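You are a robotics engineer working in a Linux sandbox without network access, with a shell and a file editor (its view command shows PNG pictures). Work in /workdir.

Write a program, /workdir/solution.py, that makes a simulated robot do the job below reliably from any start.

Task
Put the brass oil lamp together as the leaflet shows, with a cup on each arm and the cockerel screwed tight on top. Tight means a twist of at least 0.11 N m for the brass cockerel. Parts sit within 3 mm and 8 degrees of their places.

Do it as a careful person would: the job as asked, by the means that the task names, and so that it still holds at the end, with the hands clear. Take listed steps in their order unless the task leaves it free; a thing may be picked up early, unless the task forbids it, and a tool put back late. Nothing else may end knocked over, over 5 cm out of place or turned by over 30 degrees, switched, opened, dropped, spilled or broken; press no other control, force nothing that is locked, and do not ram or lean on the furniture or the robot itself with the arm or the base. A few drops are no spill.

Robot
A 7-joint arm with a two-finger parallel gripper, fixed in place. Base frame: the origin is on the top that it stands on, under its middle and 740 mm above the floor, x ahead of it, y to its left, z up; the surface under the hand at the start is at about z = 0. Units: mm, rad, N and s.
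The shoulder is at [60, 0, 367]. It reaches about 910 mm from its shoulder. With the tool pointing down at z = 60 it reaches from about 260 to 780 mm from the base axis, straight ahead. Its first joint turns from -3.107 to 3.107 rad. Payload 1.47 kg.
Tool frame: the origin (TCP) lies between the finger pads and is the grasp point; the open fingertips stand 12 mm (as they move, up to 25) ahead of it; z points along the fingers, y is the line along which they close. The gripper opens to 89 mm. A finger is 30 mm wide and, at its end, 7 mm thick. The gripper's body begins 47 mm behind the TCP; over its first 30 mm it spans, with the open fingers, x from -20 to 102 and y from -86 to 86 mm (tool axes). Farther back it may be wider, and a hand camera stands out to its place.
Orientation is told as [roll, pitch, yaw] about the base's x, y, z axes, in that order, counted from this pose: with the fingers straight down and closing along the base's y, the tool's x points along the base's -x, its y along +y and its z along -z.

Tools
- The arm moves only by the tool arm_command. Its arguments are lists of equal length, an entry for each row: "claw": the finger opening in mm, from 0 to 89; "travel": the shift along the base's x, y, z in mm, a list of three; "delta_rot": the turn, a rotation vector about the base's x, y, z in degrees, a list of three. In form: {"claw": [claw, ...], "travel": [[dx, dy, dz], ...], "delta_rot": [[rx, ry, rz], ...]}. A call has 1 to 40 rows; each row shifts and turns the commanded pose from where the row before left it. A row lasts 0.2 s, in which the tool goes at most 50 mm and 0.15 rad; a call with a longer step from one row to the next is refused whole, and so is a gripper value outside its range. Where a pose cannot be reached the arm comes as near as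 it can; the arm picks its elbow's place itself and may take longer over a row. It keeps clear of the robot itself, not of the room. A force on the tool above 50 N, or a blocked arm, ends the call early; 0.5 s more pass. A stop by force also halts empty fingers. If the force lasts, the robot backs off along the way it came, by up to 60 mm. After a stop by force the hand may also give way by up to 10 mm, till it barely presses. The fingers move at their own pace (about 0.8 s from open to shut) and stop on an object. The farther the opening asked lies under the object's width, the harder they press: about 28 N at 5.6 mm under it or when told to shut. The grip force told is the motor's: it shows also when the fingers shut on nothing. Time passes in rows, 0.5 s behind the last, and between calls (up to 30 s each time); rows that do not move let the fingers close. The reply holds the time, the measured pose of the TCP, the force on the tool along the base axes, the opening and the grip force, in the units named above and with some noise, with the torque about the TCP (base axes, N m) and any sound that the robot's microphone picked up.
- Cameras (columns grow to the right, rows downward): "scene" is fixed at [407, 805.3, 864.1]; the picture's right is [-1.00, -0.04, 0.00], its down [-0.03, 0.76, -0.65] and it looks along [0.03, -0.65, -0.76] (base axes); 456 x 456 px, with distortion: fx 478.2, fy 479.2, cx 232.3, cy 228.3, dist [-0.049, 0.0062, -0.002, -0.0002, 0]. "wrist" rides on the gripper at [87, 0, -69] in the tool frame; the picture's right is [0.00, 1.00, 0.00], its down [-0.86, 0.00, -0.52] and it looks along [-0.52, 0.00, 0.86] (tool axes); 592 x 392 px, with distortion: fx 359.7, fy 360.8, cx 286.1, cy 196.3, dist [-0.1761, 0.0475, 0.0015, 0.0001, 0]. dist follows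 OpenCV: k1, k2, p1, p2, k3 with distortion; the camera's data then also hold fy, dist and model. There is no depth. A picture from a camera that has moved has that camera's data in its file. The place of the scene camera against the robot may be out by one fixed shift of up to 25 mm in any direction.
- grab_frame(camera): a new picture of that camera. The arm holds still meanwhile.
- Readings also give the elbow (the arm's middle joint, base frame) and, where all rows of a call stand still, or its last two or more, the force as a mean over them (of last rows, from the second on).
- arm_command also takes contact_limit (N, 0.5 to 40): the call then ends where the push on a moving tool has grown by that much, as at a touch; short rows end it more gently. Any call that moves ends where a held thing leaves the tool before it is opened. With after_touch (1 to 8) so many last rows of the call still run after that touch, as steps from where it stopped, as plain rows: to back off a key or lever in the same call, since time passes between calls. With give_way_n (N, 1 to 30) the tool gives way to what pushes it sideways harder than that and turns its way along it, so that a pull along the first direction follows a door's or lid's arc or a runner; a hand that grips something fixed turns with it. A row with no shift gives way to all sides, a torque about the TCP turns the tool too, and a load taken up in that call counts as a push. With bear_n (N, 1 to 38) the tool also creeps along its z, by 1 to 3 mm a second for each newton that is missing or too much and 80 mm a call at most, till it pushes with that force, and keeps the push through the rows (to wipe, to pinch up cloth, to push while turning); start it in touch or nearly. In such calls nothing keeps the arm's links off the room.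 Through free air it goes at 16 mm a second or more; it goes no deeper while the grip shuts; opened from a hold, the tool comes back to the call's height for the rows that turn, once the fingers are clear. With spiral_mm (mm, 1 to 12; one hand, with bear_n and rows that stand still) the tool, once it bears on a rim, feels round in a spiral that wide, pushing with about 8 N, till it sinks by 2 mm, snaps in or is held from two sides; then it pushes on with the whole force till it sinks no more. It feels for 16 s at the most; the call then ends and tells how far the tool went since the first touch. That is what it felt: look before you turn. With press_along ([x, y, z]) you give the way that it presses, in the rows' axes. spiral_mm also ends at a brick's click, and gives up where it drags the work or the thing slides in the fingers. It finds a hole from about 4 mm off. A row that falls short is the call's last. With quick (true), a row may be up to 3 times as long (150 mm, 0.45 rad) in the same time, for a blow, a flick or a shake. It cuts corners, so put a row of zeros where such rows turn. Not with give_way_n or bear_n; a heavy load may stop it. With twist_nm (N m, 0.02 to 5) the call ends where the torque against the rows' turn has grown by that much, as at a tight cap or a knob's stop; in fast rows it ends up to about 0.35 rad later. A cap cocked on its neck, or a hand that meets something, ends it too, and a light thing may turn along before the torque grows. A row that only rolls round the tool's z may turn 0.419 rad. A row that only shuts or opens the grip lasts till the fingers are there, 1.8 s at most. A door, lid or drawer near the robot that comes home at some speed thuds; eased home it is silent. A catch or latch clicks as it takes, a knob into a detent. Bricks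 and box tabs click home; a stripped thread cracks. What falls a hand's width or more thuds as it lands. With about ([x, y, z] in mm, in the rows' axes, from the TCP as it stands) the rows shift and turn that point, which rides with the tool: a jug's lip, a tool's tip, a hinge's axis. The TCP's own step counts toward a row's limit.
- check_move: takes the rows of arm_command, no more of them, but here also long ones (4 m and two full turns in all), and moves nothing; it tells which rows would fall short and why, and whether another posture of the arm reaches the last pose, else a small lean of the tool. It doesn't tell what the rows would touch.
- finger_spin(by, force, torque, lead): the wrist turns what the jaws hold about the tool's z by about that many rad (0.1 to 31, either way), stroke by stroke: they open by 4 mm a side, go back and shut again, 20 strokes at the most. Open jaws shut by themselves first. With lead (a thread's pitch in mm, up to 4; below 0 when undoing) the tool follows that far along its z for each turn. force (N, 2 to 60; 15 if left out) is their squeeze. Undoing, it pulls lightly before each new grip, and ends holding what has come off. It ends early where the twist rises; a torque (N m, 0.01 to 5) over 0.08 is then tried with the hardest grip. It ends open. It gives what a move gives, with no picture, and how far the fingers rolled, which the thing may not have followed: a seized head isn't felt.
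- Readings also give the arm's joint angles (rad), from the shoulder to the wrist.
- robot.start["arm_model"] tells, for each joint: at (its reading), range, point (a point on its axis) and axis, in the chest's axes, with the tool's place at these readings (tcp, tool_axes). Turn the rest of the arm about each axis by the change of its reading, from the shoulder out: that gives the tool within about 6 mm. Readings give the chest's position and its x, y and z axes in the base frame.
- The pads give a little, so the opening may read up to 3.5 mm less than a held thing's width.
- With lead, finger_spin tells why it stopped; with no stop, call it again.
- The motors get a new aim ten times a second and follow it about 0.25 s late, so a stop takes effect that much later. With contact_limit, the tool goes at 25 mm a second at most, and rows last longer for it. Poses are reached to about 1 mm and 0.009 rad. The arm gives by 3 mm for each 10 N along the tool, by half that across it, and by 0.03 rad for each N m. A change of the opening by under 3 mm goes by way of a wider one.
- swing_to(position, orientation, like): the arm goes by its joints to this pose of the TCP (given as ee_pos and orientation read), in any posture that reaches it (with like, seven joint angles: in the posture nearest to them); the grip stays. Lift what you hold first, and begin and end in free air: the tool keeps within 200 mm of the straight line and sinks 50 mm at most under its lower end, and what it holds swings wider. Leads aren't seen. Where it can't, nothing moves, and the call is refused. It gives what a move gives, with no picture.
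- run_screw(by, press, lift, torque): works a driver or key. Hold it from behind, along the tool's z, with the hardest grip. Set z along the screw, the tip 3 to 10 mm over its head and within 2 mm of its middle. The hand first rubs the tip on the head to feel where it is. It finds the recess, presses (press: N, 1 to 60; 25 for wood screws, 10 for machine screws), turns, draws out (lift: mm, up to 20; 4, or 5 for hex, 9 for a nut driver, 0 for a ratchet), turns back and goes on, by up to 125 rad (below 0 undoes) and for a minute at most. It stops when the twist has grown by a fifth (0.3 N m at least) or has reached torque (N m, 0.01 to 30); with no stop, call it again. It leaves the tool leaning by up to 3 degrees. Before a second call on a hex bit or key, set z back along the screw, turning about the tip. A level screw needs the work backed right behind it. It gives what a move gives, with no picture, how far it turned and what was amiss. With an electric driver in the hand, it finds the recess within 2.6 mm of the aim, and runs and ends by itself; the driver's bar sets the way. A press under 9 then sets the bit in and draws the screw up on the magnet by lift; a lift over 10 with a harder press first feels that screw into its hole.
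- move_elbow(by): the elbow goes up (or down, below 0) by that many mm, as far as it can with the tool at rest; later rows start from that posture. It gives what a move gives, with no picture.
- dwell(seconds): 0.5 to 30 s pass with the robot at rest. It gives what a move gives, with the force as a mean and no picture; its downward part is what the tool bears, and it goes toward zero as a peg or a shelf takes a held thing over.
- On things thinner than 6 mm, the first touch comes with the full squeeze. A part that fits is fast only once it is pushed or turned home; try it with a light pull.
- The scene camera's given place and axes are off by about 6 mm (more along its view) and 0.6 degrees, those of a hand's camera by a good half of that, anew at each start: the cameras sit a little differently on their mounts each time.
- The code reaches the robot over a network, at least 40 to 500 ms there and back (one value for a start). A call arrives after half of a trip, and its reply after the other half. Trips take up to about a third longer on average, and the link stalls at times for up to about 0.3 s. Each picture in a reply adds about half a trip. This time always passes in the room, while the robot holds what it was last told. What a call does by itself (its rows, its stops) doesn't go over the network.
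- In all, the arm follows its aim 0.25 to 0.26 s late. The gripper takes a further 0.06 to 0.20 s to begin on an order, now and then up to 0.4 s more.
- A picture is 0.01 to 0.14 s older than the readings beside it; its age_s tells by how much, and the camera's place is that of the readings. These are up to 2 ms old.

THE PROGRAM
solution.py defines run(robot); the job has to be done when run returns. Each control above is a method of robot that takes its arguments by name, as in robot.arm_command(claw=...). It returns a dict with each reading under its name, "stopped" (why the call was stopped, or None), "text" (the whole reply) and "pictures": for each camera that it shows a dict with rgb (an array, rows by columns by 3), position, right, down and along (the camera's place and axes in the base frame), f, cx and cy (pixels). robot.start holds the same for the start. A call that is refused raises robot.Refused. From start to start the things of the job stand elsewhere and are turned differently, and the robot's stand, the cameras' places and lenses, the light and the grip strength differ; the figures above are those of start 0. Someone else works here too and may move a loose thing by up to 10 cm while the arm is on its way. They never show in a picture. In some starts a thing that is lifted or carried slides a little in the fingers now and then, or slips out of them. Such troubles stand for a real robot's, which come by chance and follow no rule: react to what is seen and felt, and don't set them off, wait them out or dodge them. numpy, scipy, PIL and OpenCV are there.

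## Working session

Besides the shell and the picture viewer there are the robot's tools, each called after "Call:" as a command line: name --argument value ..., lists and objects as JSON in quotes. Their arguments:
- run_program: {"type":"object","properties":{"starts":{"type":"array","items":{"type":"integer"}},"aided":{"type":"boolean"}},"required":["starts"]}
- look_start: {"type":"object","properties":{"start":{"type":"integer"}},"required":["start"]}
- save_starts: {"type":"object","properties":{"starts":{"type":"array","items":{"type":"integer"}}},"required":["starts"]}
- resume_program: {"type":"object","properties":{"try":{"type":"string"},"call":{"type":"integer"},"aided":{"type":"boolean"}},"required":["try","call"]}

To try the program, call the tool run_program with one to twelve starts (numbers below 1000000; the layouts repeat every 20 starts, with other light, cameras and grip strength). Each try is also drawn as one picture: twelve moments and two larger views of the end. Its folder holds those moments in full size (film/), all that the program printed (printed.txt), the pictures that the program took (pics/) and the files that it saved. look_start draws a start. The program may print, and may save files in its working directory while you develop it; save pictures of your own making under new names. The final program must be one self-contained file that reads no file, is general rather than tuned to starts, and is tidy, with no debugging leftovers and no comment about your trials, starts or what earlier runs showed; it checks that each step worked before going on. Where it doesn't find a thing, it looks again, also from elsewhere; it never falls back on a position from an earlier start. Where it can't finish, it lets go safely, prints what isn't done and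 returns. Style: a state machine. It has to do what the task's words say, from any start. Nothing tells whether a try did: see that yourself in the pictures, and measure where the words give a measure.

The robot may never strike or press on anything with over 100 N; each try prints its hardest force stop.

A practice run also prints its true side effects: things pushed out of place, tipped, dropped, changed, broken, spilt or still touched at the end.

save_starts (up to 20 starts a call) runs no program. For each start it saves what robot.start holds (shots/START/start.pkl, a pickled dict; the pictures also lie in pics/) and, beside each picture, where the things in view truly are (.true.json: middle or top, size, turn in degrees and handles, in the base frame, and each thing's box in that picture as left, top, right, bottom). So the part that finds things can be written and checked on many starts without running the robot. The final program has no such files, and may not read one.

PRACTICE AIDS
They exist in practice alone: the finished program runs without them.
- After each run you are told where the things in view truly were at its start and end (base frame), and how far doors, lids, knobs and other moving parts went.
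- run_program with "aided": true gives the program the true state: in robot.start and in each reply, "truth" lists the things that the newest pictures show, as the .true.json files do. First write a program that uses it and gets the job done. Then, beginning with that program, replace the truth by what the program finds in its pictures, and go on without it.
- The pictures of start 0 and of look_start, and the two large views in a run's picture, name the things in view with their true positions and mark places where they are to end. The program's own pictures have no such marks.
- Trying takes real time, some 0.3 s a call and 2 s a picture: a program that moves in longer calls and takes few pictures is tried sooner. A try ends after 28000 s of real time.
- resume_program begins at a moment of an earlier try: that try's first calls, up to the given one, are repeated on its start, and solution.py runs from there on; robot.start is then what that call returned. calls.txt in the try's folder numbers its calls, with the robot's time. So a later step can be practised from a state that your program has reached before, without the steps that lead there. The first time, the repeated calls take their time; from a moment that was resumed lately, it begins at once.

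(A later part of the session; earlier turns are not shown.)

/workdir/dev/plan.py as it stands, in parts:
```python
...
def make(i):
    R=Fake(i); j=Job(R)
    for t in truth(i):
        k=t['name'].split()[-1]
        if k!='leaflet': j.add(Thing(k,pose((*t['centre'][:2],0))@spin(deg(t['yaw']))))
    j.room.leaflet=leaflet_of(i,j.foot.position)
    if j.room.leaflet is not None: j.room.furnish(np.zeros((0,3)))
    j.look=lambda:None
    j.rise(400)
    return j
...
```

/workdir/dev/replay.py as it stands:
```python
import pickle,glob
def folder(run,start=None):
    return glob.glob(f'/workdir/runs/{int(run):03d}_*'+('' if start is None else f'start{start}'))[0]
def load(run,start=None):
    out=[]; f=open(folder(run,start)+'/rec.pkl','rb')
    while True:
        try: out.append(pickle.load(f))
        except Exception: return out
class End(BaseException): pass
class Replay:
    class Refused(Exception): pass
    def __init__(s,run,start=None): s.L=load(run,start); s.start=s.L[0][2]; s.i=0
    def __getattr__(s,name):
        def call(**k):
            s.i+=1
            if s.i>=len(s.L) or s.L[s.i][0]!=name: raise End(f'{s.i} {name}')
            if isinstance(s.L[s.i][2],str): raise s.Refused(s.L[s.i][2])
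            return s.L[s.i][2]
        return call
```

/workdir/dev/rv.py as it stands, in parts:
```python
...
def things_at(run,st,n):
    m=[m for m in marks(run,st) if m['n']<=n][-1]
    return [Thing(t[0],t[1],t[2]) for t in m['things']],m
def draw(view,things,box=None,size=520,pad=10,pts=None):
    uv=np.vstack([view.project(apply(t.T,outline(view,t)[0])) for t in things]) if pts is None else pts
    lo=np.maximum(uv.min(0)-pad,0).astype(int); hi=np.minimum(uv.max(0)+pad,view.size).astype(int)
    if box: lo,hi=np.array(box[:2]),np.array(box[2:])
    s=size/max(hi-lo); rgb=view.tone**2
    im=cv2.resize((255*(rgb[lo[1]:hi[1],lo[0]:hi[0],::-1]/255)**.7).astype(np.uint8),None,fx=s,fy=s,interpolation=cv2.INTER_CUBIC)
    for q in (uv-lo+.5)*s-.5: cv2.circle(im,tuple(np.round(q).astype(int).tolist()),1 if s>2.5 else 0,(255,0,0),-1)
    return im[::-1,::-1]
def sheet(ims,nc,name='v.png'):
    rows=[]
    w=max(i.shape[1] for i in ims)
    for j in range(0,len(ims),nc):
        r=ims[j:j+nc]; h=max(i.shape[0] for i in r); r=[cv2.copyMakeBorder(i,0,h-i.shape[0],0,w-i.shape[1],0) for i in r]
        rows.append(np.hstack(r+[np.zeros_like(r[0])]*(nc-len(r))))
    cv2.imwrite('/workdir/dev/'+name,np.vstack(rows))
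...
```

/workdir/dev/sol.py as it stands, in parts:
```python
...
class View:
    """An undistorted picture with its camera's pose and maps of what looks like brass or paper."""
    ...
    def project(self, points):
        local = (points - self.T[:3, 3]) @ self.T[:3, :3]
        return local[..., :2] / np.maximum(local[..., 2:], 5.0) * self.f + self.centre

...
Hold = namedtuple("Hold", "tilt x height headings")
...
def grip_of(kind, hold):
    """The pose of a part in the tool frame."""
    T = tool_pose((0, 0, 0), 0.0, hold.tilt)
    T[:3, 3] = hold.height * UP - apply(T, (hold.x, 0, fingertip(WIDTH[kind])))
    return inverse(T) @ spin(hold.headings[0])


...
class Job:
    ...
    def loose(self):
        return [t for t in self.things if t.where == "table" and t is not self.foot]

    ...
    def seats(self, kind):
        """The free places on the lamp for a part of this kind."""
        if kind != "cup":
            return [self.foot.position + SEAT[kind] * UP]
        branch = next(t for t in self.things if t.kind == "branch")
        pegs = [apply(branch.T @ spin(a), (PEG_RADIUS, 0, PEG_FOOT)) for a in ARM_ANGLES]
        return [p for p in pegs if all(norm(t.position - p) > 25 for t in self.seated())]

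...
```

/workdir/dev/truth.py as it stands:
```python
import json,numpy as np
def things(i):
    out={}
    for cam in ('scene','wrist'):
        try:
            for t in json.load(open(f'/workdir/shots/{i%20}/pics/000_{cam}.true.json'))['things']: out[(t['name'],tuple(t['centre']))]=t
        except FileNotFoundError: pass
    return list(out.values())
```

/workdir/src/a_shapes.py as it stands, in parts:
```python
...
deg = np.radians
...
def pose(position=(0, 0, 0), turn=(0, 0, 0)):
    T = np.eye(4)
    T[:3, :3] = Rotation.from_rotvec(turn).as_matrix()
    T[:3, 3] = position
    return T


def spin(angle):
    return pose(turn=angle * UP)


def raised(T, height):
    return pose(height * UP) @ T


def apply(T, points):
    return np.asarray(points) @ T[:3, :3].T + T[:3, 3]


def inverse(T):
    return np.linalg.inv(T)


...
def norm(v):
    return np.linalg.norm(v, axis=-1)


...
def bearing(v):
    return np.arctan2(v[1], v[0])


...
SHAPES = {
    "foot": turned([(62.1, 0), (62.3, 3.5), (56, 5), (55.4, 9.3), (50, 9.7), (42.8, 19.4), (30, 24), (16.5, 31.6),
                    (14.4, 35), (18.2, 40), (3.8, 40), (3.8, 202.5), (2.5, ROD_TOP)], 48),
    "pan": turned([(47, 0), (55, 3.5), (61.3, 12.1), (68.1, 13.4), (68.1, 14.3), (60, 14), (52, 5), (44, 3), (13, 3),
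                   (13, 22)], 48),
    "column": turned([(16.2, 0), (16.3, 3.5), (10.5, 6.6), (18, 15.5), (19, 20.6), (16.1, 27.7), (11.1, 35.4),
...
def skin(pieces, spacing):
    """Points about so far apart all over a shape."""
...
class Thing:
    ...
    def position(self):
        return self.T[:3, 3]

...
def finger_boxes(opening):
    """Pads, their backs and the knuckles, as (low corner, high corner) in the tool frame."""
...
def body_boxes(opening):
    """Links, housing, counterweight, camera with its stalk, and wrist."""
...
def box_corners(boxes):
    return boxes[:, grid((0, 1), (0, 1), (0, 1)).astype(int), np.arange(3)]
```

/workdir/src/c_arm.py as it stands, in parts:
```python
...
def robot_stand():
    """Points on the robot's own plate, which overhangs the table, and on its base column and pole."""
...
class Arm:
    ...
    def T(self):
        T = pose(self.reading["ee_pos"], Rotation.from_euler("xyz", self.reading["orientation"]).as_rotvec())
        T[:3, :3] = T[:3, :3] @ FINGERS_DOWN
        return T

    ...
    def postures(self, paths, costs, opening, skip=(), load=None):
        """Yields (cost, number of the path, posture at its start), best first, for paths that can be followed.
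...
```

```bash
cd /workdir/dev; cat > t3.py <<'EOF'
from plan import *
for st in (0,3,18):
    th,m=things_at(9,st,30)
    print(st,[(t.kind,round(np.degrees(bearing(t.T[:2,0])))) for t in th if t.kind in('cockerel','branch')],[(t['name'],t['yaw']) for t in truth(st) if t['name'].split()[-1] in('cockerel','branch')])
    pickle.dump(m['leaflet'],open(f'leaf_{st}.pkl','wb'))
def stacked(i):
    j=make(i)
    for t in j.loose():
        if t.kind not in('cockerel','cup'): t.T=pose(j.seats(t.kind)[0]); t.where='lamp'
    return j
for i in range(20):
    j=stacked(i); part=[t for t in j.things if t.kind=='cockerel'][0]; out=[]
    for tilt in (0,8,-8,15,-15,30,-30):
        grip=grip_of('cockerel',Hold(deg(tilt),tilt/5,4,[0]))
        ends=[part.T@spin(a)@inverse(grip) for a in deg([0,180,15,-15,165,195])]
        paths=[(raised(e,part.height+32),e) for e in ends]
        F=list(j.arm.postures(paths,[0]*6,49,[part]))
        out.append(f"{tilt}:"+''.join(sorted({str(k) for _,k,_ in F}))+(f"({F[0][0]:.1f})" if F else ''))
    print(i,part.position[:2],round(norm(part.position-j.foot.position)),'  '.join(out))
EOF
export OMP_NUM_THREADS=1 OPENBLAS_NUM_THREADS=1; python3 t3.py
```

```text
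0 [('cockerel', 56), ('branch', 49)] [('three-armed branch', -41.0), ('brass cockerel', 57.0)]
3 [('cockerel', -125), ('branch', 16)] [('three-armed branch', 166.0), ('brass cockerel', -126.0)]
18 [('cockerel', 80), ('branch', 80)] [('three-armed branch', -10.0), ('brass cockerel', 79.0)]
0 [282. 173.] 145 0:1245(1.5)  8:245(0.4)  -8:125(1.0)  15:0235(0.4)  -15:125(1.1)  30:  -30:
1 [418. -36.] 212 0:012345(0.2)  8:012345(0.2)  -8:012345(0.3)  15:012345(0.2)  -15:012345(0.4)  30:  -30:
2 [ 273. -386.] 256 0:012345(0.3)  8:012345(0.3)  -8:012345(0.3)  15:012345(0.3)  -15:012345(0.4)  30:  -30:
3 [ 154. -658.] 354 0:012345(0.2)  8:012345(0.2)  -8:012345(0.2)  15:01234(0.3)  -15:01345(0.2)  30:  -30:
4 [222.  18.] 239 0:  8:  -8:  15:0(2.3)  -15:  30:  -30:
5 [367. -25.] 224 0:012345(0.5)  8:012345(0.2)  -8:012345(0.4)  15:012345(0.2)  -15:012345(0.4)  30:  -30:
6 [ 146. -241.] 417 0:012345(1.6)  8:1345(0.6)  -8:023(0.9)  15:02345(0.3)  -15:012345(0.6)  30:  -30:
7 [291.  93.] 140 0:4(1.8)  8:15(1.3)  -8:012(1.5)  15:145(1.9)  -15:02(1.8)  30:  -30:
8 [ 216. -212.] 436 0:012345(1.7)  8:012345(0.7)  -8:012345(0.8)  15:012345(0.4)  -15:012345(0.7)  30:  -30:
9 [ 49. 240.] 259 0:  8:  -8:  15:  -15:  30:  -30:
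10 [ 159. -198.] 278 0:4(2.2)  8:3(2.8)  -8:  15:35(1.4)  -15:124(1.5)  30:  -30:
11 [ 264. -111.] 305 0:5(1.3)  8:023(1.3)  -8:145(1.6)  15:023(0.5)  -15:145(1.3)  30:  -30:
12 [ 229. -147.] 360 0:2(2.5)  8:145(1.8)  -8:25(2.0)  15:012345(1.0)  -15:1245(1.9)  30:  -30:
13 [ 420. -112.] 196 0:012345(0.2)  8:01234(0.2)  -8:012345(0.3)  15:01234(0.2)  -15:012345(0.3)  30:  -30:
14 [ 339. -125.] 328 0:012345(0.6)  8:012345(0.3)  -8:012345(0.3)  15:012345(0.3)  -15:012345(0.4)  30:  -30:
15 [249.  -2.] 274 0:145(2.2)  8:34(1.4)  -8:3(2.6)  15:  -15:  30:  -30:
16 [ 165. -480.] 170 0:012345(0.1)  8:012345(0.1)  -8:012345(0.1)  15:012345(0.2)  -15:012345(0.1)  30:  -30:
17 [ 186. -188.] 373 0:4(2.4)  8:0135(1.6)  -8:01345(2.2)  15:0145(0.7)  -15:013(1.6)  30:  -30:
18 [311. -19.] 327 0:  8:12345(1.4)  -8:01235(1.2)  15:012345(0.6)  -15:012345(0.7)  30:  -30:
19 [638. 125.] 252 0:012345(0.2)  8:012345(0.2)  -8:012345(0.2)  15:012345(0.2)  -15:012345(0.2)  30:  -30:
```

```bash
cd /workdir/dev; sed -i "s/spin(deg(t\['yaw'\]))))/spin(deg(t['yaw']+90*(k=='branch')))))/" plan.py; cat > t4.py <<'EOF'
from rv import *
box=np.array([(x,y,z) for x in(-130,135) for y in(-130,205) for z in (70,100)],float)
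pts=np.vstack([np.linspace(a,b,40) for a in box for b in box if (a!=b).sum()==1]+[robot_stand()[robot_stand()[:,2]>100]])
ims=[]
for i in (9,19,16,4):
    s=pickle.load(open(f'/workdir/shots/{i}/start.pkl','rb')); v=View(s['pictures']['scene'])
    ims.append(draw(v,[],box=(0,0,*v.size),size=760,pts=v.project(pts))[::-1,::-1])
sheet(ims,2)
EOF
python3 t4.py
```

```text
(no output)
```

View /workdir/dev/v.png

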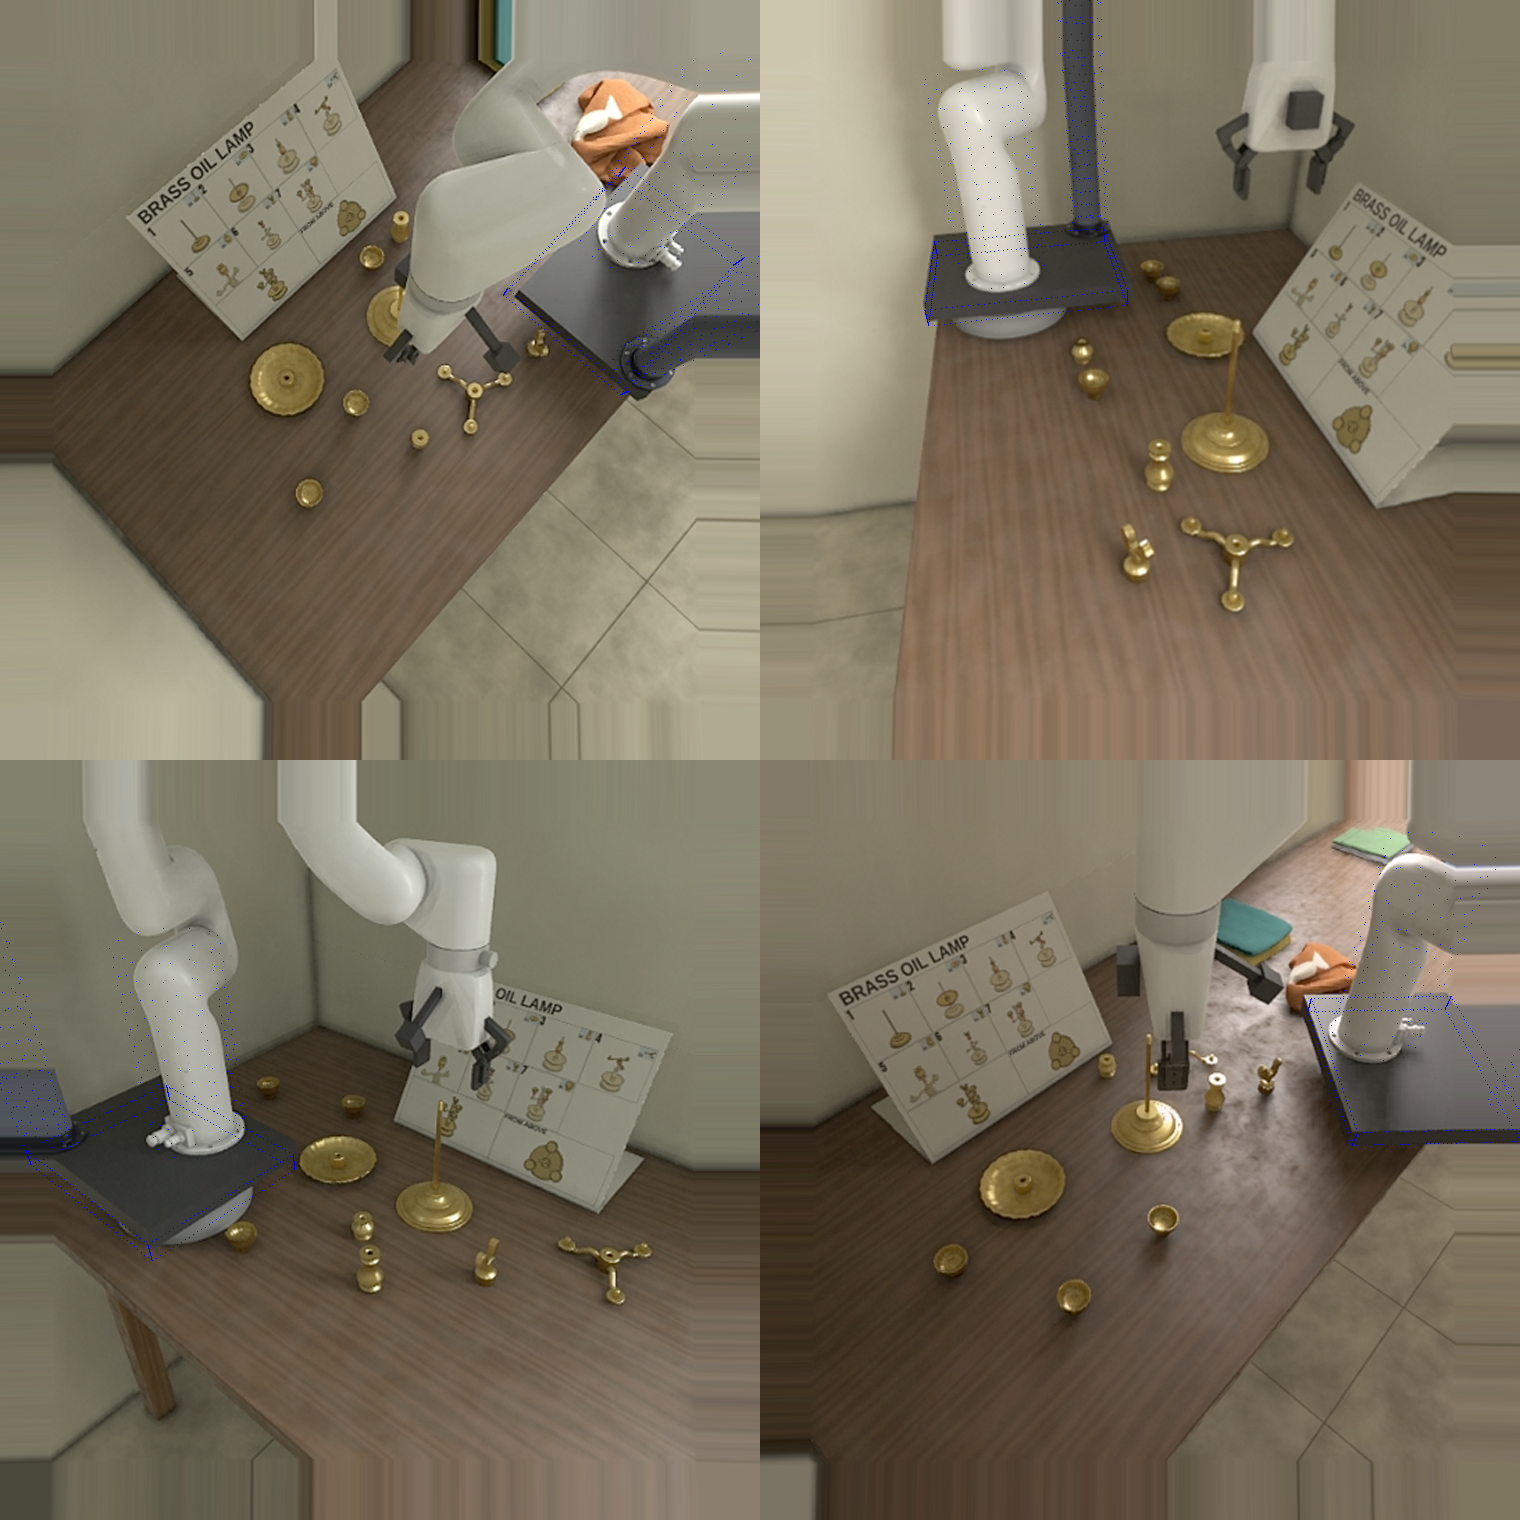

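```bash
cd /workdir/dev; cat > t4.py <<'EOF'
from rv import *
P=skin(SHAPES['cockerel'][3:],1.0)
for tilt,x,h in ((0,0,4),(10,4,4.5),(20,8,5),(30,10,5),(45,11,5.5),(60,11,6)):
  for sg in (1,-1):
    out=[]
    for a in range(0,360,15):
        G=grip_of('cockerel',Hold(deg(sg*tilt),sg*x,h,[0]))@spin(-deg(a))
        L=apply(G,P); B=np.vstack([finger_boxes(28.5),body_boxes(28.5)])
        d=norm((np.abs(L[:,None]-B.mean(1))-np.ptp(B,axis=1)/2).clip(0)).min()
        out.append(f'{d:2.0f}')
    H=apply(inverse(G),box_corners(B))[...,2]
    print(f'{sg*tilt:4d}',' '.join(out),'low fingers',H[:6].min().round(1),'body',H[6:].min().round(1))
EOF
python3 t4.py
```

```text
   0  9  5  0  0  0  0  0  0  0  0  0  5  9  5  0  0  0  0  0  0  0  0  0  5 low fingers 3.9 body 67.9
   0  9  5  0  0  0  0  0  0  0  0  0  5  9  5  0  0  0  0  0  0  0  0  0  5 low fingers 3.9 body 67.9
  10  9  4  0  0  0  0  0  0  0  0  0  5  9  5  0  0  0  0  0  0  0  0  0  4 low fingers 2.5 body 66.8
 -10  9  5  0  0  0  0  0  0  0  0  0  4  9  4  0  0  0  0  0  0  0  0  0  5 low fingers 2.5 body 66.8
  20  9  3  0  0  0  0  0  0  0  0  0  5  9  5  0  0  0  0  0  0  0  0  0  3 low fingers 2.5 body 57.1
 -20  9  5  0  0  0  0  0  0  0  0  0  3  9  3  0  0  0  0  0  0  0  0  0  5 low fingers 2.5 body 65.1
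  30  9  3  0  0  0  0  0  0  0  0  0  5  9  5  0  0  0  0  0  0  0  0  0  3 low fingers 2.4 body 36.9
 -30  9  5  0  0  0  0  0  0  0  0  0  3  9  3  0  0  0  0  0  0  0  0  0  5 low fingers 2.4 body 61.0
  45  9  3  0  0  0  0  0  0  0  0  0  4  9  4  0  0  0  0  0  0  0  0  0  3 low fingers 2.6 body 5.0
 -45  9  4  0  0  0  0  0  0  0  0  0  3  9  3  0  0  0  0  0  0  0  0  0  4 low fingers 2.6 body 47.5
  60  9  3  0  0  0  0  0  0  0  0  2  5  9  5  2  0  0  0  0  0  0  0  0  3 low fingers 2.5 body -28.6
 -60  9  5  2  0  0  0  0  0  0  0  0  3  9  3  0  0  0  0  0  0  0  0  2  5 low fingers 2.5 body 22.4
```

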